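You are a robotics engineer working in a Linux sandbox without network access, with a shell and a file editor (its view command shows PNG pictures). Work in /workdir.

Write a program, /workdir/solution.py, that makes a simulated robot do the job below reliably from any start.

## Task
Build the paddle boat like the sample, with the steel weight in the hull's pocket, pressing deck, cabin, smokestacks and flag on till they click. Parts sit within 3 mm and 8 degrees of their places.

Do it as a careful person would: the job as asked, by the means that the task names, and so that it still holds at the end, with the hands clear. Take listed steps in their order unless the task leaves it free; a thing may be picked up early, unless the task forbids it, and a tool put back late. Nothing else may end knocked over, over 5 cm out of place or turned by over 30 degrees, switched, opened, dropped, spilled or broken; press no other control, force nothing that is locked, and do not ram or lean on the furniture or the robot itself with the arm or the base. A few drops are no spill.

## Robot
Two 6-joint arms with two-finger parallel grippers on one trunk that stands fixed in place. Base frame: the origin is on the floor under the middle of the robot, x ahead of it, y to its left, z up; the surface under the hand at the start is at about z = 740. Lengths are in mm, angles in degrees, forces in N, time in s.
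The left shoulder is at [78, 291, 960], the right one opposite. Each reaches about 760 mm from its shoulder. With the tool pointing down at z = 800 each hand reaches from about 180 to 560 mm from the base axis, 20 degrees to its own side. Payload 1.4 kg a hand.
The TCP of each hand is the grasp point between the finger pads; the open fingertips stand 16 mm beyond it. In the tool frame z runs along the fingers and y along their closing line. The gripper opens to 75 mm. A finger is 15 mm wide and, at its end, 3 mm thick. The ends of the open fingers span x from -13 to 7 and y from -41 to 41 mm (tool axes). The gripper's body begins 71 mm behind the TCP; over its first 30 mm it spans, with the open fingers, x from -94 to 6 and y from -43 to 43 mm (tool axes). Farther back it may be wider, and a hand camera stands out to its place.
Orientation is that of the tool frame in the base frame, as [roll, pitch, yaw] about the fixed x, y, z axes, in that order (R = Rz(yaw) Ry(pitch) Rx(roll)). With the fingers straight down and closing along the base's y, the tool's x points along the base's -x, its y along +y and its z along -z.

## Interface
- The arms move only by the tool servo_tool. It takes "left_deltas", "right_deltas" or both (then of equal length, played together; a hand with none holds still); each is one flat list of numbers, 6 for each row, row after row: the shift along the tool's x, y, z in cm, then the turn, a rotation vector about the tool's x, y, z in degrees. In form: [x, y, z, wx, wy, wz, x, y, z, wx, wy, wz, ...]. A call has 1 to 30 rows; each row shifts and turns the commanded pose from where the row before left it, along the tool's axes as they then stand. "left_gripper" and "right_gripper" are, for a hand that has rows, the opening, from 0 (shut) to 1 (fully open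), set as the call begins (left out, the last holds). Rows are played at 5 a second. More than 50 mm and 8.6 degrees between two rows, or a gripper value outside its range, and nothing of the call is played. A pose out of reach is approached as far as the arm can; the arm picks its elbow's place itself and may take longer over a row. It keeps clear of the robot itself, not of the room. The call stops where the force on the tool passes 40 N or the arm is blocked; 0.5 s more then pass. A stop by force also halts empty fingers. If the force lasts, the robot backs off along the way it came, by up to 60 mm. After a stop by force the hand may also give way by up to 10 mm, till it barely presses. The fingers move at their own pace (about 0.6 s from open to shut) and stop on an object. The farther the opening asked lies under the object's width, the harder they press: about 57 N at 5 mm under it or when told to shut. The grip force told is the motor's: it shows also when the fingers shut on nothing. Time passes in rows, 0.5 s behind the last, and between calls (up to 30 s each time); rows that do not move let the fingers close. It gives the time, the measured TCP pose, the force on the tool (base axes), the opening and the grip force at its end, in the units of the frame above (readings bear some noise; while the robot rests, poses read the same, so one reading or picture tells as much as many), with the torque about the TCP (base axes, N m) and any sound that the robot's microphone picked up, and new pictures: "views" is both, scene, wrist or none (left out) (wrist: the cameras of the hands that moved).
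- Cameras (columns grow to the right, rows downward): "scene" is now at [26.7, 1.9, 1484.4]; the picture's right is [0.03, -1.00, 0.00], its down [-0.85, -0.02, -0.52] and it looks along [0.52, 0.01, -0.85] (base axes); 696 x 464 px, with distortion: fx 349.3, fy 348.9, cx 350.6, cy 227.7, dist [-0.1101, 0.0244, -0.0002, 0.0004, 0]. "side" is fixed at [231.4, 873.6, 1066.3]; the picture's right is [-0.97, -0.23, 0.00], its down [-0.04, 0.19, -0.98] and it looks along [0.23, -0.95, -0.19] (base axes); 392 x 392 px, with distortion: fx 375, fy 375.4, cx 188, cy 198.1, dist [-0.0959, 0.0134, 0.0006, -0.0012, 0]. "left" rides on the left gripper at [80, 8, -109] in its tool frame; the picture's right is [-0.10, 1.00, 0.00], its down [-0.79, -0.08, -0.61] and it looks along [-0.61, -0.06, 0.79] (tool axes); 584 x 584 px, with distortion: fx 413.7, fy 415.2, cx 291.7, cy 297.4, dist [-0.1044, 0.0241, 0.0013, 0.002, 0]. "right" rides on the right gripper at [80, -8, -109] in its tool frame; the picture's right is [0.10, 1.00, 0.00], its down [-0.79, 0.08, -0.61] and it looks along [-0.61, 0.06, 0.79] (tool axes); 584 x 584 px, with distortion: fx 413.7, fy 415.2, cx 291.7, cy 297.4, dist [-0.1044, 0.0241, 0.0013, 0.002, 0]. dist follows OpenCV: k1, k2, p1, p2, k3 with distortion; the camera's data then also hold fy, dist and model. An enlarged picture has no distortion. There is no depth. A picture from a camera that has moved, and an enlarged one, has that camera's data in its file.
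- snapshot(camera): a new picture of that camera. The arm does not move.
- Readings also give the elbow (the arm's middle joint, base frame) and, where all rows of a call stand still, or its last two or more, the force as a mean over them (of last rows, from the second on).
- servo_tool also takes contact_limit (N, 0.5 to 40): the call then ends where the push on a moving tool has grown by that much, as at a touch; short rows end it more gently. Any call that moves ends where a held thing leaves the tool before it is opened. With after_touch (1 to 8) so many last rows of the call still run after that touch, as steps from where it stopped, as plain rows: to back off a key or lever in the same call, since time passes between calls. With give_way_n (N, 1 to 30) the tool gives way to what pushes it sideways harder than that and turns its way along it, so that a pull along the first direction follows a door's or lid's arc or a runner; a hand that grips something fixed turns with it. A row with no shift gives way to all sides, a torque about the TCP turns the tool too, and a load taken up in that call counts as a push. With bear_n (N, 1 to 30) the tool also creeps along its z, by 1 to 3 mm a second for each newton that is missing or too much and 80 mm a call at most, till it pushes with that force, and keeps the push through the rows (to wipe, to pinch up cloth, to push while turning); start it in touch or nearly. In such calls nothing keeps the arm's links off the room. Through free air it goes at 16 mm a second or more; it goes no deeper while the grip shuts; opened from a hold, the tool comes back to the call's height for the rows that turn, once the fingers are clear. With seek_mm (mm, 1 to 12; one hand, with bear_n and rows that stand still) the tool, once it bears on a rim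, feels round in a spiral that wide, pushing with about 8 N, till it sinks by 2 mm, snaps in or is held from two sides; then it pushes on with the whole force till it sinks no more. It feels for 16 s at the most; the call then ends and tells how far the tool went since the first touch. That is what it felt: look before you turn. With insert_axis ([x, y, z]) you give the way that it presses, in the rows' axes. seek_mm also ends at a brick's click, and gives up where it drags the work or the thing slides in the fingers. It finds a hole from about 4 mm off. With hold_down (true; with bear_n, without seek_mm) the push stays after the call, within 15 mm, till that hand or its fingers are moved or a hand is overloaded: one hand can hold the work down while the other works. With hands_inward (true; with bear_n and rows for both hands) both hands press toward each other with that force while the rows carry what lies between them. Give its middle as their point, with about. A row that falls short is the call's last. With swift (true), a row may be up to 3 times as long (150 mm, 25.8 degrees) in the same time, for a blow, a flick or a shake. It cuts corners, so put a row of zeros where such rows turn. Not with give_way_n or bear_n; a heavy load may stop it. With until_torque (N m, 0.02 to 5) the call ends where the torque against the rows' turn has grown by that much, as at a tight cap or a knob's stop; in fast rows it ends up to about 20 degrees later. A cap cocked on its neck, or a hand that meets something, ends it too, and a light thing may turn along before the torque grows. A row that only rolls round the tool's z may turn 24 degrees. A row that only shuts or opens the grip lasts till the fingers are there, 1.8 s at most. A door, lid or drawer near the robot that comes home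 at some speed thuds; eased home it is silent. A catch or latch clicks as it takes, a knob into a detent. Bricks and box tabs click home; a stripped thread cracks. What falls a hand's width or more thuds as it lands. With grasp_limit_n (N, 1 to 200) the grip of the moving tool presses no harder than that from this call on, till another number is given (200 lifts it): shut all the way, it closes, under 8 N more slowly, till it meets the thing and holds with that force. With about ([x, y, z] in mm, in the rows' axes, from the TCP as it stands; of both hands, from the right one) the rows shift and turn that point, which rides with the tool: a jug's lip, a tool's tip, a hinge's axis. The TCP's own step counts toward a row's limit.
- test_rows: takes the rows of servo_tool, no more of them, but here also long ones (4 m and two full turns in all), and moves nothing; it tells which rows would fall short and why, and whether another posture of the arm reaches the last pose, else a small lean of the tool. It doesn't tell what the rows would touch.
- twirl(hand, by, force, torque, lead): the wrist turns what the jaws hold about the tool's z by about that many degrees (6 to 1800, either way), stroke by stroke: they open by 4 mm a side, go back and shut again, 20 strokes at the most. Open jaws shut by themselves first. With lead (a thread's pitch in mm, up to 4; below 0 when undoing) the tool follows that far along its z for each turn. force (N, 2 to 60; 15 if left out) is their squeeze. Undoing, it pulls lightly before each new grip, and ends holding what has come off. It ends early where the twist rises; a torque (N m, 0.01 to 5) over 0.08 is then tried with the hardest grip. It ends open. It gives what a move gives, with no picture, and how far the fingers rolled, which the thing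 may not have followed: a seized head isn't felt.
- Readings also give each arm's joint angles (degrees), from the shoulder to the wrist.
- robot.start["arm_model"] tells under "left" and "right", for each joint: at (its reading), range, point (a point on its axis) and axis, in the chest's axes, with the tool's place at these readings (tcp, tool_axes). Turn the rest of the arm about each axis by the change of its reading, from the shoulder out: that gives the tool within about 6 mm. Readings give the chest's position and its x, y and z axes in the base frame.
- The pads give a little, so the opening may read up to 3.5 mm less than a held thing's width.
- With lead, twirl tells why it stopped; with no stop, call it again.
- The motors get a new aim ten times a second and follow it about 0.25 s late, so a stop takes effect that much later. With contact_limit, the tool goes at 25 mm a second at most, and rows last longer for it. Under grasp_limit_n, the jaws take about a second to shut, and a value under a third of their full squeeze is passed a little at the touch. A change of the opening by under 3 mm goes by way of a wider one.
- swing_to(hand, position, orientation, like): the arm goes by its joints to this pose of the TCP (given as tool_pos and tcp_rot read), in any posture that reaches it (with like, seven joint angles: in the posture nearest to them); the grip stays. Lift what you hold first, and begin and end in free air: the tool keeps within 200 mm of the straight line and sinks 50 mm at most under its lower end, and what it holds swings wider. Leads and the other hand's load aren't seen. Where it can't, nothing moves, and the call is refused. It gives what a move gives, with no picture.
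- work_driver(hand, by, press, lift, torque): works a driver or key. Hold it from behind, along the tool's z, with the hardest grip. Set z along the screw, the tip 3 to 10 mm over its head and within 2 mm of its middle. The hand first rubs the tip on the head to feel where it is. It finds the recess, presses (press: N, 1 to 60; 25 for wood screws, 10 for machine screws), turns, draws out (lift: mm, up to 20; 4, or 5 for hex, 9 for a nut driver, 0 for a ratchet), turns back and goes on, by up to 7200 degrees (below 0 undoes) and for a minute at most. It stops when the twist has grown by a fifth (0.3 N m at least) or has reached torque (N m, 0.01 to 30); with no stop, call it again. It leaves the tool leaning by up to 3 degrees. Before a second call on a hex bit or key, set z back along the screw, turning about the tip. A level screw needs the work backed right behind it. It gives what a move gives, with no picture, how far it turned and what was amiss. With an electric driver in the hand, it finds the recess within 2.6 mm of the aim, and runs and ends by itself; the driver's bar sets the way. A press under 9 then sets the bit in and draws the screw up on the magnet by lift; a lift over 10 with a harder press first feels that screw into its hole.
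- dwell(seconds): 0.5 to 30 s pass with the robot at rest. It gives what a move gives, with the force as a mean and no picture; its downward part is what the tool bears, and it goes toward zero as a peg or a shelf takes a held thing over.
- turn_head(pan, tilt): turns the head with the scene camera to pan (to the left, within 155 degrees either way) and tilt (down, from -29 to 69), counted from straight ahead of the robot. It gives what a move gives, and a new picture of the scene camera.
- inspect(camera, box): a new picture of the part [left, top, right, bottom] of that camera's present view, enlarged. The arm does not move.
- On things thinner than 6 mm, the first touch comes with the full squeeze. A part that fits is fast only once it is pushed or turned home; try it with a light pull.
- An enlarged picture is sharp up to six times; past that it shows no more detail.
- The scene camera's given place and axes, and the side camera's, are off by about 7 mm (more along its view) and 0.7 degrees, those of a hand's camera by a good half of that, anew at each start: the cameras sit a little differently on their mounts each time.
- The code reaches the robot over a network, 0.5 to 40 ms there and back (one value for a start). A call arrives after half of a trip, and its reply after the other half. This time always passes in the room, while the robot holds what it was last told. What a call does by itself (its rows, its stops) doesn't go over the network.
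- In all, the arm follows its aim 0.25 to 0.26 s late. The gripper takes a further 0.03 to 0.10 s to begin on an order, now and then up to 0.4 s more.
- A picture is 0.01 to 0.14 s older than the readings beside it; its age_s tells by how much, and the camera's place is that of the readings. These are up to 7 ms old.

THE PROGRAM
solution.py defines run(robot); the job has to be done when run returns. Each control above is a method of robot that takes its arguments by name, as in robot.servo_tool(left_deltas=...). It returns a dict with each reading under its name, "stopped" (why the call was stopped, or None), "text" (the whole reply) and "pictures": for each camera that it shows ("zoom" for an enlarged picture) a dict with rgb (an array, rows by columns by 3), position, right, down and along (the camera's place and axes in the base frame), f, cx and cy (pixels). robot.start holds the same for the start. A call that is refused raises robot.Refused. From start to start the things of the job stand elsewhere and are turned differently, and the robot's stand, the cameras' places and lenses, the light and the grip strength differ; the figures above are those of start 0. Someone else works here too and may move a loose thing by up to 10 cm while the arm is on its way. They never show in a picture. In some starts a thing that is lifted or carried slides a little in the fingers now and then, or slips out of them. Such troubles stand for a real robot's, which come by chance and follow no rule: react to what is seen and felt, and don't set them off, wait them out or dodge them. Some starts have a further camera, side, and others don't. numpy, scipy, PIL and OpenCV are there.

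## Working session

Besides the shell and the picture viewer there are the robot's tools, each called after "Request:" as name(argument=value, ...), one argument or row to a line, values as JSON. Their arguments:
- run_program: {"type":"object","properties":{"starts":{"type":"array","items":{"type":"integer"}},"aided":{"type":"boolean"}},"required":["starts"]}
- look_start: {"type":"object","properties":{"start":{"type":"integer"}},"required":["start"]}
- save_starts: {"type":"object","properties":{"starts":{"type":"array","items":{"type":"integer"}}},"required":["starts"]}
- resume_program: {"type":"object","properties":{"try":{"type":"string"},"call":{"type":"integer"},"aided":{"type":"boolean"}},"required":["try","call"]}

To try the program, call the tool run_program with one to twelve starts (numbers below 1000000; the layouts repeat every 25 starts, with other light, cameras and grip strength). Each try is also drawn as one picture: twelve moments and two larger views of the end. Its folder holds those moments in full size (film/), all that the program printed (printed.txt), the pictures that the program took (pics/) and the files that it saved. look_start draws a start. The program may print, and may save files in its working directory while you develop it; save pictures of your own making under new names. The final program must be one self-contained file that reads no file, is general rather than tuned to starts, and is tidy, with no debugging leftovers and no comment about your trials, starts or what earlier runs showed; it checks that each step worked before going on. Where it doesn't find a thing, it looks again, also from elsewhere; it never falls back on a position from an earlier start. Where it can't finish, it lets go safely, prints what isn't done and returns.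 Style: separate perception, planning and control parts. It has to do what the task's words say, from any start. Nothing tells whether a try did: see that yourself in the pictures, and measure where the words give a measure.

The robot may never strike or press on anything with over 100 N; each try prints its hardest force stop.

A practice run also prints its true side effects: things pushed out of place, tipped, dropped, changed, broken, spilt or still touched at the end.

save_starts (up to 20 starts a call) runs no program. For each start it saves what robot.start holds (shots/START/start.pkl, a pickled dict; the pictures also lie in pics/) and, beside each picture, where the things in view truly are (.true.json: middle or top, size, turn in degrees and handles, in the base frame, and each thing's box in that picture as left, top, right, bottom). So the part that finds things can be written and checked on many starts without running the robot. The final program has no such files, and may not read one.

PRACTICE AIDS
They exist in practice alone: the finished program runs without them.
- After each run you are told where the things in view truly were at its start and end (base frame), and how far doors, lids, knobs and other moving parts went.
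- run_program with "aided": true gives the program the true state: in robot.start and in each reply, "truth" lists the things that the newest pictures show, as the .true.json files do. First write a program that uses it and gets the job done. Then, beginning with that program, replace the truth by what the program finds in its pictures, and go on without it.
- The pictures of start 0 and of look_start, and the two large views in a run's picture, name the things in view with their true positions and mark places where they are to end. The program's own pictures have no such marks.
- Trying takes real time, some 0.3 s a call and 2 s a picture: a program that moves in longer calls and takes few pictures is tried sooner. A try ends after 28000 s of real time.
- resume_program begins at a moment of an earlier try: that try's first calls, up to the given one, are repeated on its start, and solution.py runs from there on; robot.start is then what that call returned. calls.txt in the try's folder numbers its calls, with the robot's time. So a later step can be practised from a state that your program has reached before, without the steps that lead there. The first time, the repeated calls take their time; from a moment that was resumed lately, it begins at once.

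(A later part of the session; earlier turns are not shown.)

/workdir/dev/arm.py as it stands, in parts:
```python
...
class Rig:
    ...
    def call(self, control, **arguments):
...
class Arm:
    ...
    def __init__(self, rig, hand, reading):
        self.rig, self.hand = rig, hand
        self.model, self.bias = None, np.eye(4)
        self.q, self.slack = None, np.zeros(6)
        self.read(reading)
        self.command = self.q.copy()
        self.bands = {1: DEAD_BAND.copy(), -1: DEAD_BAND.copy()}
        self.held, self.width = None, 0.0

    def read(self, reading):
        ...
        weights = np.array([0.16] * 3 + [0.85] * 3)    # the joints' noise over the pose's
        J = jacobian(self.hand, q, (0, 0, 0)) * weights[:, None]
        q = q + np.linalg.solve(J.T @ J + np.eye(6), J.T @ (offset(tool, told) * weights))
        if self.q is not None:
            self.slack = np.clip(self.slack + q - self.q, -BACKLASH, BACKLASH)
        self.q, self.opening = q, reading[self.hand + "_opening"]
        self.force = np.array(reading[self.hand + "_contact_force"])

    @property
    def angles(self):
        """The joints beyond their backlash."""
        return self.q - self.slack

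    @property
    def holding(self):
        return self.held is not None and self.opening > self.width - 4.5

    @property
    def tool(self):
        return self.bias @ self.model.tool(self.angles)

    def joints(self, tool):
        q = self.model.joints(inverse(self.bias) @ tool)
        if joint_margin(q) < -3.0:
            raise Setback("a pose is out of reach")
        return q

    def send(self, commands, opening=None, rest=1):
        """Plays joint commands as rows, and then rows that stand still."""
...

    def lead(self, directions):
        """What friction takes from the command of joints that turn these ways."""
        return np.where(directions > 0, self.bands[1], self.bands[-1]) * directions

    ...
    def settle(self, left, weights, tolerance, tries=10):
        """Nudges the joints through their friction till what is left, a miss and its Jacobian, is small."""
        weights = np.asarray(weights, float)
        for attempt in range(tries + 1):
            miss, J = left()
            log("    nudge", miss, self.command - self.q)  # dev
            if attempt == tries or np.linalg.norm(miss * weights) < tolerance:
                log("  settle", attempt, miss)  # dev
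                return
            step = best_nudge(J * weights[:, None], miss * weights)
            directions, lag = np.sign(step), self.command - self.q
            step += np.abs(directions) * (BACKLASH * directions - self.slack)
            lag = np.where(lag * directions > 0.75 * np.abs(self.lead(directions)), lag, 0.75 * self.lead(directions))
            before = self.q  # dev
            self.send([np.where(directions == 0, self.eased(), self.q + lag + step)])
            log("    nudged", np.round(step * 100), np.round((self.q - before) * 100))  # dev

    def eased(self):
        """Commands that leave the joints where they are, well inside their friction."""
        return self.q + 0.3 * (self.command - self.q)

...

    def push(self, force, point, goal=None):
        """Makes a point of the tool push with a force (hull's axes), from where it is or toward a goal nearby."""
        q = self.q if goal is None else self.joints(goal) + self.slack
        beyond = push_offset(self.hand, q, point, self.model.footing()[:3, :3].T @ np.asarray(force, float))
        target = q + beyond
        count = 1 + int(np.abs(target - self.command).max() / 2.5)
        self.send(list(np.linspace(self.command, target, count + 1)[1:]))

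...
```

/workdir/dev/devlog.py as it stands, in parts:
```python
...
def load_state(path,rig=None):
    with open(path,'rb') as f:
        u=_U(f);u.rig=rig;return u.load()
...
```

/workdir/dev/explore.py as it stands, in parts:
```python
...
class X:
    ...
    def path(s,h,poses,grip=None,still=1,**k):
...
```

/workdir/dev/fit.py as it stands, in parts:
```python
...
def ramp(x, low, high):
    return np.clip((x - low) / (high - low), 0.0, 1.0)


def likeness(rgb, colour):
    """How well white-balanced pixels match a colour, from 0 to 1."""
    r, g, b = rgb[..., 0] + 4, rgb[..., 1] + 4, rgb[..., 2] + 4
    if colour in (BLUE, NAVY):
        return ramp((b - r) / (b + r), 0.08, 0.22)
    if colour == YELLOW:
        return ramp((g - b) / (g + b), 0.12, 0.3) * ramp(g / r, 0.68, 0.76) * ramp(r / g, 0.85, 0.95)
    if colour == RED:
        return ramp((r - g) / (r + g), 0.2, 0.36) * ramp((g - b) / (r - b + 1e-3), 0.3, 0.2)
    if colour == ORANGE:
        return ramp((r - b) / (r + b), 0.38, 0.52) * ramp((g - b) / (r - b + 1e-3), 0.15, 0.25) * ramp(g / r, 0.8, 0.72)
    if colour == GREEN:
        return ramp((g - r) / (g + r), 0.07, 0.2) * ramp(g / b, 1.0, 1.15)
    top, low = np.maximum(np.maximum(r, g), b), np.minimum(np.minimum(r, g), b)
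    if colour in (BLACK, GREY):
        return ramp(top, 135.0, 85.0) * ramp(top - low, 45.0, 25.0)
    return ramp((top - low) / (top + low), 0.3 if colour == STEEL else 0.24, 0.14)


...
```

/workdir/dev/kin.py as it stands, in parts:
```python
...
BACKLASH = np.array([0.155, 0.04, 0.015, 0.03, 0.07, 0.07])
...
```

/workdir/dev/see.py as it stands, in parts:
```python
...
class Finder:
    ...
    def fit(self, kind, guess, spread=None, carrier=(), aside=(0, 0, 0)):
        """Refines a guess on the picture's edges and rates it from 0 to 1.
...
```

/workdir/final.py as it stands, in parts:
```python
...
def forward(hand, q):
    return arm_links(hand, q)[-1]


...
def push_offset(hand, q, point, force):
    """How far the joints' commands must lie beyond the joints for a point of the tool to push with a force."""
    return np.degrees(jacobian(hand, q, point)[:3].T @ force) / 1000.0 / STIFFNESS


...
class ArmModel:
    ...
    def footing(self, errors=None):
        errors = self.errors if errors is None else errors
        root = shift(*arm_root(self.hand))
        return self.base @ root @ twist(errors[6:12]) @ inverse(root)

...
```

```bash
cd /workdir && cat dev/devlog.py dev/geom.py dev/shapes.py dev/head.txt ov.py; ls runs | tail -30; du -sh runs
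```

```text
import numpy as np, cv2, pickle, time, os, re
np.set_printoptions(precision=1,suppress=True,linewidth=220)
DEV=dict(t=0.0,calls=0,truth=None,n=0,f=None,extra='')
def log(*a):
    s='%3d %5.0f '%(DEV['calls'],DEV['t'])+' '.join('%.2f'%x if isinstance(x,float) else str(x) for x in a)
    if os.path.basename(os.getcwd())=='workdir': print(s); return
    with open('log.txt','a') as f: f.write(s+'\n')
def log_reply(control,r):
    DEV['calls']+=1; DEV['t']=r.get('time_s',DEV['t'])
    if r.get('truth'): DEV['truth']=r['truth']
    extra=[l for l in r['text'].split('\n') if l and not any(l.startswith(p) for p in('left_','right_','time_s','chest','head pan','left joints','right joints','stops so far'))]
    if extra and control not in('inspect',): log('>>',' / '.join(extra)[:400])
def log_picture(tag,picture,matches,rot=True):
    from geom import apply
    DEV['n']+=1
    if os.path.basename(os.getcwd())=='workdir': return
    im=np.ascontiguousarray(picture.rgb[...,::-1]).copy()
    for m in matches:
        u=picture.project(apply(m.body.place,m.points)); w=m.residuals(1.5)[1] if hasattr(m,'ratings') else np.ones(len(u))
        for p,ww in zip(u,w): cv2.circle(im,tuple(int(v) for v in np.round(p*16)),14,(0,200,0) if ww>.1 else (255,0,255),-1,cv2.LINE_AA,4)
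    cv2.imwrite('o%03d_%s.jpg'%(DEV['calls'],tag.replace(' ','_')),im[::-1,::-1] if rot else im)
def dump(tag,obj):
    if os.path.basename(os.getcwd())!='workdir': pickle.dump(obj,open('d%03d_%s.pkl'%(DEV['calls'],tag.replace(' ','_')),'wb'))
import io
def _kinds():
    import models
    return {id(v):k for k,v in vars(models).items() if isinstance(v,(models.Kind,models.Shape))}
class _P(pickle.Pickler):
    def persistent_id(s,o):
        if type(o).__name__=='Rig': return 'RIG'
        if type(o).__name__ in('Kind','Shape'):
            if not hasattr(s,'k'): s.k=_kinds()
            return s.k.get(id(o))
class _U(pickle.Unpickler):
    rig=None
    def persistent_load(s,p):
        import models
        return s.rig if p=='RIG' else getattr(models,p)
def save_state(path,obj):
    with open(path,'wb') as f: _P(f).dump(obj)
def load_state(path,rig=None):
    with open(path,'rb') as f:
        u=_U(f);u.rig=rig;return u.load()
def _light(scene):
    import copy
    s=copy.copy(scene);s.boat=None;return s
def dump_view(data,arm,eyes,camera):
    if os.path.basename(os.getcwd())!='workdir' and DEV.get('views',True):
        save_state('v%03d.pkl'%DEV['calls'],dict(data=data,arm=arm,scene=_light(eyes.scene),white=eyes.white,camera=camera))
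def checkpoint(b):
    if os.path.basename(os.getcwd())!='workdir':
        e=dict(vars(b.eyes));e['scene']=_light(e['scene'])
        save_state('c%03d.pkl'%DEV['calls'],dict(arms=b.rig.arms,clicks=b.rig.clicks,eyes=e,b={k:v for k,v in vars(b).items() if k not in('rig','eyes')},calls=DEV['calls']))
        log('checkpoint cpu %.0f'%time.process_time())
def resume(b,path):
    d=load_state(path,b.rig);b.rig.arms=d['arms'];b.rig.clicks=d['clicks'];vars(b.eyes).update(d['eyes']);vars(b).update(d['b']);DEV['calls']=d['calls']
    b.eyes.scene.set_built(b.eyes.scene.built)
def log_survey(picture,scene):
    from fit import Edges
    for p in scene.loose: log('  found',p.kind.name,p.score,p.middle,'lean %.0f'%p.kind.lean(p.pose),'up %.1f'%p.pose[2,2])
    B=scene.bodies();log_picture('survey',picture,[Edges(picture,b,B) for b in B if len(b.shape.points)],rot=False)
import numpy as np
import cv2


def rotvec(v):
    """Rotation matrix of a rotation vector in radians."""
    return cv2.Rodrigues(np.asarray(v, float))[0]


def logrot(R):
    """Rotation vector (radians) of a rotation matrix."""
    w = np.array([R[2, 1] - R[1, 2], R[0, 2] - R[2, 0], R[1, 0] - R[0, 1]]) / 2
    s, c = np.linalg.norm(w), (np.trace(R) - 1) / 2
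    if s > 1e-6:
        return w * np.arctan2(s, c) / s
    return w if c > 0 else cv2.Rodrigues(np.ascontiguousarray(R))[0].ravel()


def frame(R=None, p=(0, 0, 0)):
    M = np.eye(4)
    if R is not None:
        M[:3, :3] = R
    M[:3, 3] = p
    return M


def shift(x=0.0, y=0.0, z=0.0):
    return frame(None, (x, y, z))


def turn(axis, degrees):
    """Frame turned about its x (0), y (1) or z (2) axis."""
    c, s = np.cos(np.radians(degrees)), np.sin(np.radians(degrees))
    i, j = (axis + 1) % 3, (axis + 2) % 3
    M = np.eye(4)
    M[i, i], M[i, j], M[j, i], M[j, j] = c, -s, s, c
    return M


def inverse(M):
    return frame(M[:3, :3].T, -M[:3, :3].T @ M[:3, 3])


def apply(M, points):
    return np.asarray(points, float) @ M[:3, :3].T + M[:3, 3]


def unit(v):
    v = np.asarray(v, float)
    return v / np.maximum(np.linalg.norm(v, axis=-1, keepdims=True), 1e-12)


def twist(v):
    """Frame of a step (x, y, z in mm, then a rotation vector in degrees)."""
    return frame(rotvec(np.radians(v[3:])), v[:3])


def untwist(M):
    return np.r_[M[:3, 3], np.degrees(logrot(M[:3, :3]))]


def gap(A, B):
    """Distance (mm) and angle (degrees) between two frames."""
    v = untwist(inverse(A) @ B)
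    return np.linalg.norm(v[:3]), np.linalg.norm(v[3:])


def offset(A, B, point=(0, 0, 0)):
    """The shift of a point that rides with a frame from A to B, and the turn; in the outer axes."""
    return np.r_[apply(B, point) - apply(A, point), np.degrees(logrot(B[:3, :3] @ A[:3, :3].T))]


def blend(A, B, t):
    """Frame on the straight way from A to B."""
    return frame(A[:3, :3] @ rotvec(t * logrot(A[:3, :3].T @ B[:3, :3])), A[:3, 3] + t * (B[:3, 3] - A[:3, 3]))


def heading(M):
    return np.degrees(np.arctan2(M[1, 0], M[0, 0]))


def wrap(a, period=360.0):
    return (a + period / 2) % period - period / 2
from functools import cached_property, lru_cache
import numpy as np
from scipy.spatial import ConvexHull
from geom import *

COLOURS = ("blue", "yellow", "red", "orange", "green", "black", "navy", "white", "steel", "wood", "grey")
BLUE, YELLOW, RED, ORANGE, GREEN, BLACK, NAVY, WHITE, STEEL, WOOD, GREY = range(len(COLOURS))


class Shape:
    """A thing as convex solids, which hide what lies behind them, and as points on its edges."""

    def __init__(self, spacing=2.0):
        self.spacing = spacing
        self.solids, self._edges = [], []

    def solid(self, corners, colour):
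        corners = np.asarray(corners, float)
        hull = ConvexHull(corners)
        planes = hull.equations[np.unique(hull.equations.round(4), axis=0, return_index=True)[1]]
        corners = corners[hull.vertices]
        centre = (corners.min(0) + corners.max(0)) / 2
        self.solids.append((planes, corners, colour, centre, np.linalg.norm(corners - centre, axis=1).max()))

    def edge(self, a, b, normal_a, normal_b, colour, mark=False, count=None):
        """An edge between two faces; a mark is one that shows even where they lie flush."""
        a, b = np.asarray(a, float), np.asarray(b, float)
        length = np.linalg.norm(b - a)
        count = count or max(1, round(length / self.spacing))
        for t in (np.arange(count) + 0.5) / count:
            self._edges.append(np.r_[a + t * (b - a), (b - a) / length, unit(normal_a), unit(normal_b),
                                     colour, mark, length / count])

    def rim(self, outline, z, colour, up=1.0, outward=1.0):
        """The edges of a level, counter-clockwise outline between a level face and upright walls."""
        for a, b in zip(outline, np.roll(outline, -1, 0)):
            self.edge([*a, z], [*b, z], [0, 0, up], outward * np.array([b[1] - a[1], a[0] - b[0], 0]), colour)

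    def corners(self, outline, low, high, colour):
        for a, b, c in zip(np.roll(outline, 1, 0), outline, np.roll(outline, -1, 0)):
            self.edge([*b, low], [*b, high], [b[1] - a[1], a[0] - b[0], 0], [c[1] - b[1], b[0] - c[0], 0], colour)

    def slab(self, outline, low, high, colour):
        self.solid([[*p, z] for p in outline for z in (low, high)], colour)

    def prism(self, outline, low, high, colour, rooted=False):
        """An upright convex prism; a rooted one grows out of a face below it."""
        self.slab(outline, low, high, colour)
        self.rim(outline, high, colour)
        self.rim(outline, low, colour, up=1.0 if rooted else -1.0)
        self.corners(outline, low, high, colour)

    def lathe(self, profile, colour, place=np.eye(4), rooted=False, hollow=False, sides=24):
        """A round body from its convex (radius, height) profile, bottom to top, or round the section of a ring."""
        profile = np.asarray(profile, float)
        R = place[:3, :3]
        angles = np.arange(sides + 1) * 2 * np.pi / sides
        swell = 2 / (1 + np.cos(np.pi / sides))

        def at(p, a, k=1.0):
            return apply(place, [k * p[0] * np.cos(a), k * p[0] * np.sin(a), p[1]])

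        def facing(n, a):
            return R @ [n[0] * np.cos(a), n[0] * np.sin(a), n[1]]

        steps = np.diff(np.vstack([profile, profile[:1]]) if hollow else profile, axis=0)
        normals = list(unit(np.c_[steps[:, 1], -steps[:, 0]]))
        around = normals[-1:] + normals if hollow else [(0, 1.0 if rooted else -1.0)] + normals + [(0, 1.0)]
        half = np.pi / sides
        for i, p in enumerate(profile):
            for a in angles[:-1]:
                k = 1 / np.cos(half)
                self.edge(at(p, a - half, k), at(p, a + half, k), facing(around[i], a), facing(around[i + 1], a), colour, count=1)
                if i < len(steps) and abs(normals[i][0]) > 0.1:
                    self.edge(at(p, a, swell), at(p + steps[i], a, swell), facing(normals[i], a - half),
                              facing(normals[i], a + half), colour)
        if hollow:
            for i in range(0, sides, 2):
                self.solid([at(p, a) for p in profile for a in angles[i:i + 3]], colour)
        else:
            self.solid([at(p, a) for p in profile for a in angles[:-1]], colour)

    def polyhedron(self, corners, colour):
        """A convex body with all its sharp edges."""
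        corners = np.asarray(corners, float)
        self.solid(corners, colour)
        hull = ConvexHull(corners)
        for i, others in enumerate(hull.neighbors):
            for j in others[others > i]:
                na, nb = hull.equations[i, :3], hull.equations[j, :3]
                if na @ nb < 0.9999:
                    a, b = corners[np.intersect1d(hull.simplices[i], hull.simplices[j])]
                    self.edge(a, b, na, nb, colour)

    def disc(self, place, radius, colour):
        """A round spot of colour on a face."""
        ring = [apply(place, [radius * np.cos(a), radius * np.sin(a), 0]) for a in np.arange(13) * np.pi / 6]
        for a, b in zip(ring, ring[1:]):
            self.edge(a, b, place[:3, 2], place[:3, 2], colour, mark=True, count=1)
        self.solid([p + h * place[:3, 2] for p in ring[:-1] for h in (-0.2, 0.05)], colour)

    def add(self, other, place):
        for _, corners, colour, _, _ in other.solids:
            self.solid(apply(place, corners), colour)
        edges = np.array(other._edges).reshape(-1, 15)
        edges[:, :12] = (edges[:, :12].reshape(-1, 3) @ place[:3, :3].T).reshape(-1, 12)
        edges[:, :3] += place[:3, 3]
        self._edges += list(edges)

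    def done(self):
        E = np.array(self._edges).reshape(-1, 15)
        self.points, self.tangents, self.normal_a, self.normal_b = E[:, :3], E[:, 3:6], E[:, 6:9], E[:, 9:12]
        self.colours, self.lengths = E[:, 12].astype(int), E[:, 14]
        self.sharp = (E[:, 13] > 0) | ((self.normal_a * self.normal_b).sum(1) < 0.8)
        self.vertices = np.vstack([s[1] for s in self.solids])
        self.low, self.high = self.vertices.min(0), self.vertices.max(0)
        self.centre = (self.low + self.high) / 2
        self.radius = np.linalg.norm(self.vertices - self.centre, axis=1).max()
        self.centres, self.radii = np.array([s[3] for s in self.solids]), np.array([s[4] for s in self.solids])
        return self

    def cast(self, origin, rays):
        """How far each unit ray goes till it meets the shape, and the colour that it meets."""
        depth, colour = np.full(len(rays), np.inf), np.full(len(rays), -1)
        towards = self.centres - origin
        near = (towards ** 2).sum(1) - (rays @ towards.T) ** 2 < self.radii ** 2
        for k in np.flatnonzero(near.any(0)):
            planes, index = self.solids[k][0], np.flatnonzero(near[:, k])
            slope = rays[index] @ planes[:, :3].T
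            t = -(planes[:, :3] @ origin + planes[:, 3]) / np.where(np.abs(slope) < 1e-9, 1e-9, slope)
            enter, leave = np.where(slope < 0, t, -np.inf).max(1), np.where(slope < 0, np.inf, t).min(1)
            hit = (enter < leave) & (enter > 0) & (enter < depth[index])
            depth[index[hit]], colour[index[hit]] = enter[hit], self.solids[k][2]
        return depth, colour

    @cached_property
    def skin(self):
        """Points all over the surface, about 2 mm apart."""
        points = []
        for solid in self.solids:
            for triangle in solid[1][ConvexHull(solid[1]).simplices]:
                sides = np.linalg.norm(np.roll(triangle, 1, 0) - np.roll(triangle, 2, 0), axis=1)
                tip, a, b = np.roll(triangle, -sides.argmin(), 0)
                u, v = np.meshgrid(*[np.linspace(0, 1, int(n / 1.8) + 2) for n in (sides.max(), sides.min())])
                points.append((tip + u[..., None] * (a - tip + v[..., None] * (b - a))).reshape(-1, 3))
        return thinned(np.vstack([self.vertices] + points), 2.0)


def thinned(points, spacing):
    cells = np.floor(points / spacing).astype(np.int64) @ [1, 4096, 4096 ** 2]
    return points[np.unique(cells, return_index=True)[1]]


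def merged(pieces):
    """One shape out of (shape, place) pairs."""
    whole = Shape()
    for shape, place in pieces:
        whole.add(shape, place)
    return whole.done()


def rectangle(x0, x1, y0, y1):
    return np.array([[x0, y0], [x1, y0], [x1, y1], [x0, y1]], float)


def inset(outline, by):
    """A counter-clockwise outline moved inward."""
    steps = np.roll(outline, -1, 0) - outline
    after = unit(np.c_[-steps[:, 1], steps[:, 0]])
    before = np.roll(after, 1, 0)
    return outline + by * (before + after) / (1 + (before * after).sum(1))[:, None]


def peg(radius, low, high, bevel):
    return [(radius, low), (radius, high - bevel[1]), (radius - bevel[0], high)]
"""Builds the paddle boat.

The head camera finds the hull and the loose parts by fitting shape models to its picture. The hands' cameras then tell
where the soft arms truly are. Each part is grasped, lined up over its fit by sight, lowered, pressed till it clicks if
it is one that does, and checked once it has been let go. Lengths are in mm, angles in degrees and forces in N.
"""
from dataclasses import dataclass
from functools import cached_property, lru_cache

import cv2
import numpy as np
from scipy.spatial import ConvexHull
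import cv2,glob,sys
sys.path.insert(0,'dev')
from tools0 import sheet
ns=sys.argv[2:];ims=[cv2.imread(sorted(glob.glob('runs/%s*/o%03d*'%(sys.argv[1],int(n))))[0]) for n in ns]
sheet(ims,3 if len(ims)>4 else 2,450 if len(ims)>4 else 560)
006_start21
006_start8
007_start0
008_start26
008_start27
008_start28
008_start38
008_start40
008_start41
008_start43
008_start44
008_start47
009_start0
010_start0
010_start33
011_start0
011_start33
012_start33
013_start33
014_start0
015_start0
016_start0
017_start0
018_start33
018_start54
018_start55
018_start56
019_start55
020_start55
021_start55
1.6G	runs
```

```bash
cd /workdir && for s in 56 55; do echo "== $s"; grep -h -e PLAN -e sunk -e RESULT -e SETBACK runs/018_start$s/log.txt | cut -c1-130; done; ls runs/018_start56 | head -30; cat runs/018_start56/printed.txt | head
```

```text
== 56
 23    49 PLAN steel weight left 0.57 final True w 18 42.00 34.00 [-189.4  -41.7    5.4] tilt [4.9 5. ]
 46    78 sunk [0. 0.] [-0.7 -0.7  4.  -0.2 -0.1  0.1] [-4.2  2.6  2.3]
 48    80 sunk [0. 0.] [-0.7 -0.7  4.  -0.1 -0.   0. ] [-2.   1.2  3. ]
 60    90 sunk [0.2 0. ] [ 1.   1.4  3.9  0.2 -0.1  0.3] [-2.9  1.8  2.3]
 65    94 sunk [0.2 0. ] [ 0.1 -0.4  0.4 -0.4  0.2  0.4] [-2.8  1.8  1. ]
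 71    99 RESULT steel weight [ 0.9  0.3 -0.6] 0.13 clicked False
 71    99 PLAN paddle wheel axle left 0.43 final True w 6 30.00 30.00 [-306.6 -116.3   18. ] tilt [5.3 5. ]
 85   121 sunk [0. 0.] [ 0.2 -1.4  8.  -0.8  0.5 -0. ] [-0.4  0.6  1.4]
 91   127 RESULT paddle wheel axle [ 0.7  0.1 -0.2] 0.19 clicked False
 91   127 PLAN deck left 1.59 final True w 44 68.00 68.00 [-230.3   70.    11.6] tilt [24.5 25. ]
112   153 sunk [0. 0.] [-0.1 -0.1  2.1 -0.3  0.3  0. ] [0.6 1.2 2.6]
114   154 sunk [0. 0.] [ 0.1 -0.   1.2 -0.2  0.2  0.1] [-1.2  1.6  1.6]
121   161 RESULT deck [-0.1  0.4 -0.2] 0.45 clicked True
121   161 PLAN life ring right 1.49 final True w 28 52.00 52.00 [230.9 -90.1   5. ] tilt [20. 20.]
136   186 sunk [0. 0.] [ 0.8 -0.9 13.8 -1.1 -0.8 -1. ] [-3.7 -4.5  0. ]
138   188 SETBACK the life ring does not show in the hand
145   199 PLAN life ring left 1.90 final True w 28 52.00 52.00 [-103.8  -74.3    4.3] tilt [0. 0.]
159   232 sunk [0. 0.] [-0.9 -1.3 15.  -0.3  0.3 -0.1] [-0.5 -0.2  2.1]
168   241 RESULT life ring [-0.2 -0.8 -0.1] 0.15 clicked False
168   241 PLAN cabin left 1.90 final True w 56 75.00 75.00 [-48.7  80.9  15.7] tilt [24.8 25. ]
183   260 sunk [0. 0.] [-0.3 -0.1  7.8 -0.1  0.2 -0.1] [-1.3  1.6  1.2]
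190   268 RESULT cabin [ 0.1  0.6 -0.1] 0.23 clicked True
190   268 PLAN smokestack left 0.96 final True w 19 43.00 43.00 [-122.7   79.7   13.5] tilt [24.9 25. ]
213   291 sunk [0. 0.] [-0.2 -0.3  5.5  0.4 -1.   0.7] [-2.   1.4  1.9]
219   297 RESULT smokestack [0.1 0.1 0.2] 0.47 clicked True
219   297 PLAN smokestack right 0.80 final True w 19 35.00 43.00 [-155.4 -160.1    1.5] tilt [14.8 15. ]
235   322 sunk [0. 0.] [ 0.8 -0.6  4.3 -1.  -0.4 -0.1] [-4.  -3.7  0.5]
242   329 RESULT smokestack [ 0.4 -0.2  0.5] 0.39 clicked True
242   329 PLAN flag right 0.57 final True w 16 40.00 40.00 [ 341.9 -103.6   23.4] tilt [15.1 15. ]
261   353 sunk [0. 0.] [-0.  -0.5  6.5 -1.4 -1.6  0.1] [0.4 0.9 2.3]
274   366 RESULT flag [-0.9  0.   0.1] 1.15 clicked False
274   366 SETBACK the flag does not sit right
274   366 PLAN flag right 0.91 final True w 16 40.00 40.00 [50.3  0.  53.8] tilt [4.1 5. ]
290   387 RESULT flag [ 1.1  0.4 -1.6] 0.34 clicked True
== 55
 23    49 PLAN steel weight right 1.21 final True w 18 42.00 34.00 [-121.2  -92.5    5.5] tilt [14.9 15. ]
103   128 sunk [0. 0.] [-0.3 -0.   4.5 -5.4 -4.2  0.9] [-4.9 -4.3  3. ]
105   129 sunk [0. 0.] [-0.4 -0.   4.5 -5.6 -4.3  1. ] [4.  1.8 4.1]
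122   145 sunk [0.4 0. ] [ 0.7 -0.4  4.1 -1.  -0.7  0.4] [-5.7 -4.   0.8]
124   146 sunk [0.4 0. ] [ 0.7 -0.4  4.1 -1.1 -0.9  0.3] [-1.8 -2.1  3. ]
194   209 sunk [0.2 0.2] [-1.2  1.9  6.  -5.  -3.8  0.9] [-4.1 -1.8  3.1]
200   215 sunk [0.2 0.2] [ 0.3  0.5  4.  -0.6 -0.7 -0.2] [-5.8 -4.8  1.8]
202   216 sunk [0.2 0.2] [ 0.3  0.5  4.  -0.6 -0.7 -0.2] [-4.1 -2.4  1.7]
271   277 sunk [-0.4 -0.2] [-2.1  2.5  5.7 -4.  -3.1  0.4] [-6.  -5.1  0.9]
280   286 sunk [-0.4 -0.2] [-0.2 -1.1  4.1 -1.3 -0.5 -0.2] [-3.4 -1.9  2.2]
282   287 sunk [-0.4 -0.2] [-0.2 -1.1  4.1 -1.3 -0.4 -0.2] [-4.1 -3.5  4.1]
302   304 sunk [-0.6  0. ] [-0.3 -0.3  0.6 -1.2 -0.9  0.1] [-7.2 -4.4  1.4]
308   309 RESULT steel weight [-1.6  0.5 -0.7] 0.82 clicked False
308   309 PLAN paddle wheel axle left 1.20 final True w 6 30.00 30.00 [-361.3  -22.2   17.9] tilt [23.1 20. ]
316   323 SETBACK there is no free way
323   334 PLAN paddle wheel axle right 1.13 final True w 6 30.00 30.00 [-195.8  -40.8   17.9] tilt [33.1 15. ]
338   357 sunk [0. 0.] [-0.1  0.3  7.7 -0.7 -0.5  0.1] [-4.1 -2.8  0.1]
355   373 RESULT paddle wheel axle [-0.9  2.  -0.2] 0.17 clicked False
355   373 PLAN deck left 2.23 final False w 44 68.00 68.00 [-194.8   76.1   11.6] tilt [29.7 30. ]
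370   401 PLAN deck left 2.05 final True w 28 52.00 44.00 [-195.9   42.5   12.7] tilt [20.1 20. ]
390   428 sunk [0. 0.] [ 0.1  0.6  2.2 -0.9  0.3 -0.1] [-1.1  1.1  0.7]
392   429 sunk [0. 0.] [ 0.2  0.7  0.9 -0.8  0.3 -0.1] [ 7.4 -4.1  2. ]
405   442 RESULT deck [-0.4  0.5  0.7] 0.13 clicked True
405   442 PLAN life ring left 1.21 final True w 28 52.00 52.00 [  43.7 -131.1    5. ] tilt [15. 15.]
418   461 sunk [0. 0.] [-0.8 -1.3 13.2 -0.8  0.6  0.2] [-4.5  1.5 -0.4]
424   467 RESULT life ring [-0.6 -0.8  0.3] 0.42 clicked False
424   467 PLAN cabin left 2.85 final True w 40 64.00 64.00 [-42.8  95.6  15.8] tilt [29.9 30. ]
443   492 sunk [0. 0.] [-0.5 -0.5 11.3 -0.2  0.1  0.2] [-4.1  3.   2.2]
445   493 sunk [0. 0.] [-0.  -0.2  4.7 -0.3  0.2  0.2] [-1.5  1.7  1.2]
451   500 RESULT cabin [ 0.6 -0.2  0. ] 0.61 clicked True
451   500 PLAN smokestack right 0.56 final True w 19 43.00 43.00 [ -60.2 -102.1   13.5] tilt [14.9 15. ]
455   509 SETBACK the smokestack is not where it was
455   509 PLAN smokestack left 0.85 final True w 19 43.00 43.00 [-94.  -56.7  13.3] tilt [20. 20.]
473   534 sunk [0. 0.] [-0.  -0.5  6.8 -0.3  0.3 -0.4] [ 2.8 -0.9  0.3]
475   535 sunk [0. 0.] [-0.2 -0.3  1.7 -0.3  0.4 -0.4] [-3.7  1.7  0.5]
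482   542 RESULT smokestack [0.2 0.2 0.2] 0.18 clicked True
482   542 PLAN smokestack right 0.40 final True w 19 43.00 43.00 [266.6 -19.3  13.5] tilt [14.9 15. ]
499   566 sunk [0. 0.] [ 0.1 -0.5  6.7 -0.7 -0.6  1.6] [-4.6 -2.3  0.5]
501   568 sunk [0. 0.] [ 0.3 -0.7  3.4 -0.9 -0.8  1.7] [-5.3 -3.6  0.6]
507   574 RESULT smokestack [ 0.7 -0.4  1.1] 0.46 clicked True
507   574 SETBACK no grip reaches the flag
507   574 SETBACK no grip reaches the flag
507   574 SETBACK no grip reaches the flag
507   574 SETBACK no grip reaches the flag
507   574 SETBACK no grip reaches the flag
507   574 SETBACK no grip reaches the flag
507   574 SETBACK no grip reaches the flag
507   574 SETBACK no grip reaches the flag
507   574 SETBACK no grip reaches the flag
c023.pkl
c071.pkl
c091.pkl
c121.pkl
c145.pkl
c168.pkl
c190.pkl
c219.pkl
c242.pkl
c274.pkl
calls.txt
film
film.png
log.txt
o010_survey.jpg
o012_boats.jpg
o012_mount.jpg
o014_boats.jpg
o016_boats.jpg
o019_boats.jpg
o019_mount.jpg
o021_boats.jpg
o023_boats.jpg
o026_steel_weight.jpg
o028_steel_weight.jpg
o034_steel_weight.jpg
o036_steel_weight.jpg
o044_steel_weight.jpg
o046_steel_weight.jpg
o048_steel_weight.jpg
life ring: the life ring does not show in the hand
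flag: the flag does not sit right
```

```bash
cd /workdir && rm -rf /tmp/dev_bak2 && cp -r dev /tmp/dev_bak2 && python - <<'EOF'
import re
def sub(path, a, b):
    s=open(path).read()
    assert s.count(a)==1,(path,a,s.count(a))
    open(path,'w').write(s.replace(a,b))
A='dev/arm.py'
sub(A,"""        self.command = self.q.copy()
        self.bands""","""        self.command, self.adrift = self.q.copy(), True
        self.bands""")
sub(A,"""                self.command = self.q.copy()
                if "left""","""                self.command, self.adrift = self.q.copy(), True
                if "left""")
sub(A,"""    def lead(self, directions):""",'''    def anchor(self):
        """In free air: makes the robot's commanded pose, which rows only ever shift, the one that is kept here."""
        M = forward(self.hand, self.command)
        angles = np.degrees([np.arctan2(M[2, 1], M[2, 2]), -np.arcsin(M[2, 0]), np.arctan2(M[1, 0], M[0, 0])])
        self.rig.call("swing_to", hand=self.hand, position=M[:3, 3].tolist(), orientation=angles.tolist(),
                      like=np.insert(self.command, 2, 0.0).tolist())
        self.adrift = False

    def lead(self, directions):''')
sub(A,"""        weights = np.asarray(weights, float)
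        for attempt""","""        weights, driven = np.asarray(weights, float), np.ones(6, bool)
        for attempt""")
sub(A,"""            directions, lag = np.sign(step), self.command - self.q
            step += np.abs(directions) * (BACKLASH * directions - self.slack)
            lag = np.where(lag * directions > 0.75 * np.abs(self.lead(directions)), lag, 0.75 * self.lead(directions))
            before = self.q  # dev
            self.send([np.where(directions == 0, self.eased(), self.q + lag + step)])
""","""            directions = np.sign(step)
            step += np.abs(directions) * (BACKLASH * directions - self.slack)
            band = np.abs(self.lead(directions))
            lag = directions * np.clip((self.command - self.q) * directions, 0.75 * band, 2.0 * band)
            idle, driven = np.where(driven, self.eased(), self.command), directions != 0
            before = self.q  # dev
            self.send([np.where(driven, self.q + lag + step, idle)])
""")
sub(A,"""    def push(self, force, point, goal=None):""",'''    def rub(self, force, point):
        """Pushes a point that rests on something sideways, with a force that goes round."""
        phases = np.linspace(0, 1, 19)[1:]
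        sides = np.c_[np.cos(4 * np.pi * phases), np.sin(4 * np.pi * phases), 0 * phases] @ self.model.footing()[:3, :3]
        sides *= force * np.minimum(0.5 + 0.6 * phases, 6.0 * (1 - phases))[:, None]
        self.send([self.command + push_offset(self.hand, self.q, point, side) for side in sides])

    def push(self, force, point, goal=None):''')
sub(A,"""    def joints(self, tool):
        q = self.model.joints""","""    @property
    def eye(self):
        return (self.tool @ self.model.mount)[:3, 3]

    def joints(self, tool):
        q = self.model.joints""")
sub('dev/fit.py',"ramp((r - b) / (r + b), 0.38, 0.52)","ramp((r - b) / (r + b), 0.38, 0.52)")
EOF
python - <<'EOF'
import cv2,glob,numpy as np,sys
sys.path.insert(0,'/workdir/dev')
from see import *
# saturation of wood vs ring in several wrist pictures
import pickle
from devlog import load_state
for f in ['runs/018_start56/v136.pkl','runs/018_start56/v138.pkl','runs/018_start55/v418.pkl','runs/018_start55/v424.pkl']:
    try: d=load_state('/workdir/'+f)
    except Exception as e: print(f,e); continue
    rgb=d['data']['rgb'];w=d['white'][d['arm'].hand]
    im=rgb/w
    r,g,b=im[...,0]+4,im[...,1]+4,im[...,2]+4
    s=(r-b)/(r+b)
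    print(f,w,np.histogram(s,np.arange(0.05,0.8,0.05))[0]*1000//s.size)
EOF
```

```text
runs/018_start56/v136.pkl [1.1 1.  0.9] [43  7  6 19  9  7  8 11 11 17 19 15 18  9]
runs/018_start56/v138.pkl [1.1 1.  0.9] [60  7  7 19 10  6  7 11 10 20 22 11 13 10]
runs/018_start55/v418.pkl [1.1 1.  0.9] [18 14 13 29 19  9 10 11 13 16 16 17 30 19]
runs/018_start55/v424.pkl [1.1 1.  0.9] [33 18  9 25 16  9 11  9 11 17 15 16 26 11]
```

```bash
cd /workdir && python ov.py 018_start56 133 136 138 159 2>&1 | tail -1; ls runs/018_start56 | grep ring
```

```text
IndexError: list index out of range
o124_life_ring.jpg
o126_life_ring.jpg
o131_life_ring.jpg
o134_life_ring.jpg
o136_life_ring.jpg
o138_life_ring.jpg
o141_life_ring.jpg
o145_life_ring.jpg
o148_life_ring.jpg
o150_life_ring.jpg
o155_life_ring.jpg
o157_life_ring.jpg
o159_life_ring.jpg
o161_life_ring.jpg
o164_life_ring.jpg
o165_life_ring.jpg
o168_life_ring.jpg
```

```bash
cd /workdir && python ov.py 018_start56 134 136 138 159; grep -h "sight life" runs/018_start56/log.txt | cut -c1-140
```

```text
124   171 sight life ring 0.84 [ 0.2 -0.  -0.1 -0.  -0.2 -2.2] [76.2]
126   172 sight life ring 0.83 [ 0.  -0.1  0.  -0.1 -0.  -1.9] [72.9]
131   180 sight life ring 0.71 [ 0.6  0.3 -0.3  0.2 -0.5  0. ] [65.9 71.5]
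134   184 sight life ring 0.67 [-0.  -0.  -0.   0.   0.1  0. ] [61.1 63.6]
136   186 sight life ring 0.63 [-0. -0. -0.  0.  0.  0.] [52.7 63. ]
138   188 sight life ring 0.46 [-0.2  0.   0.2  0.1  0.   0. ] [29.4 55.1]
141   193 sight life ring 0.62 [-0.   0.   0.  -0.  -0.1  0. ] [54.9]
145   199 sight life ring 0.78 [-0.1 -0.2 -0.1  0.1 -0.2  1.3] [73.9]
148   218 sight life ring 0.69 [-1.5  0.1  0.1  0.3 -0.2  8.3] [52.4]
150   220 sight life ring 0.70 [ 0.1 -0.2  0.1  0.2  0.  -0.3] [51.2]
155   229 sight life ring 0.72 [-0.1 -0.2 -0.4  0.2  1.  -0. ] [59.1 79.4]
157   231 sight life ring 0.70 [-0.  0.  0. -0. -0.  0.] [54.8 85. ]
159   232 sight life ring 0.68 [-0.  -0.   0.  -0.  -0.1  0. ] [52.5 82. ]
161   235 sight life ring 0.63 [-0.  0. -0.  0.  0. -0.] [44.3 80.1]
164   238 sight life ring 0.61 [-0.   0.  -0.   0.   0.1 -0. ] [42.7 82.8]
165   238 sight life ring 0.61 [-0.  -0.   0.   0.   0.1 -0. ] [42.6 82.8]
168   241 sight life ring 0.64 [ 0.2 -0.4 -0.3  0.1 -0.3 -0. ] [47.3 76.7]
```

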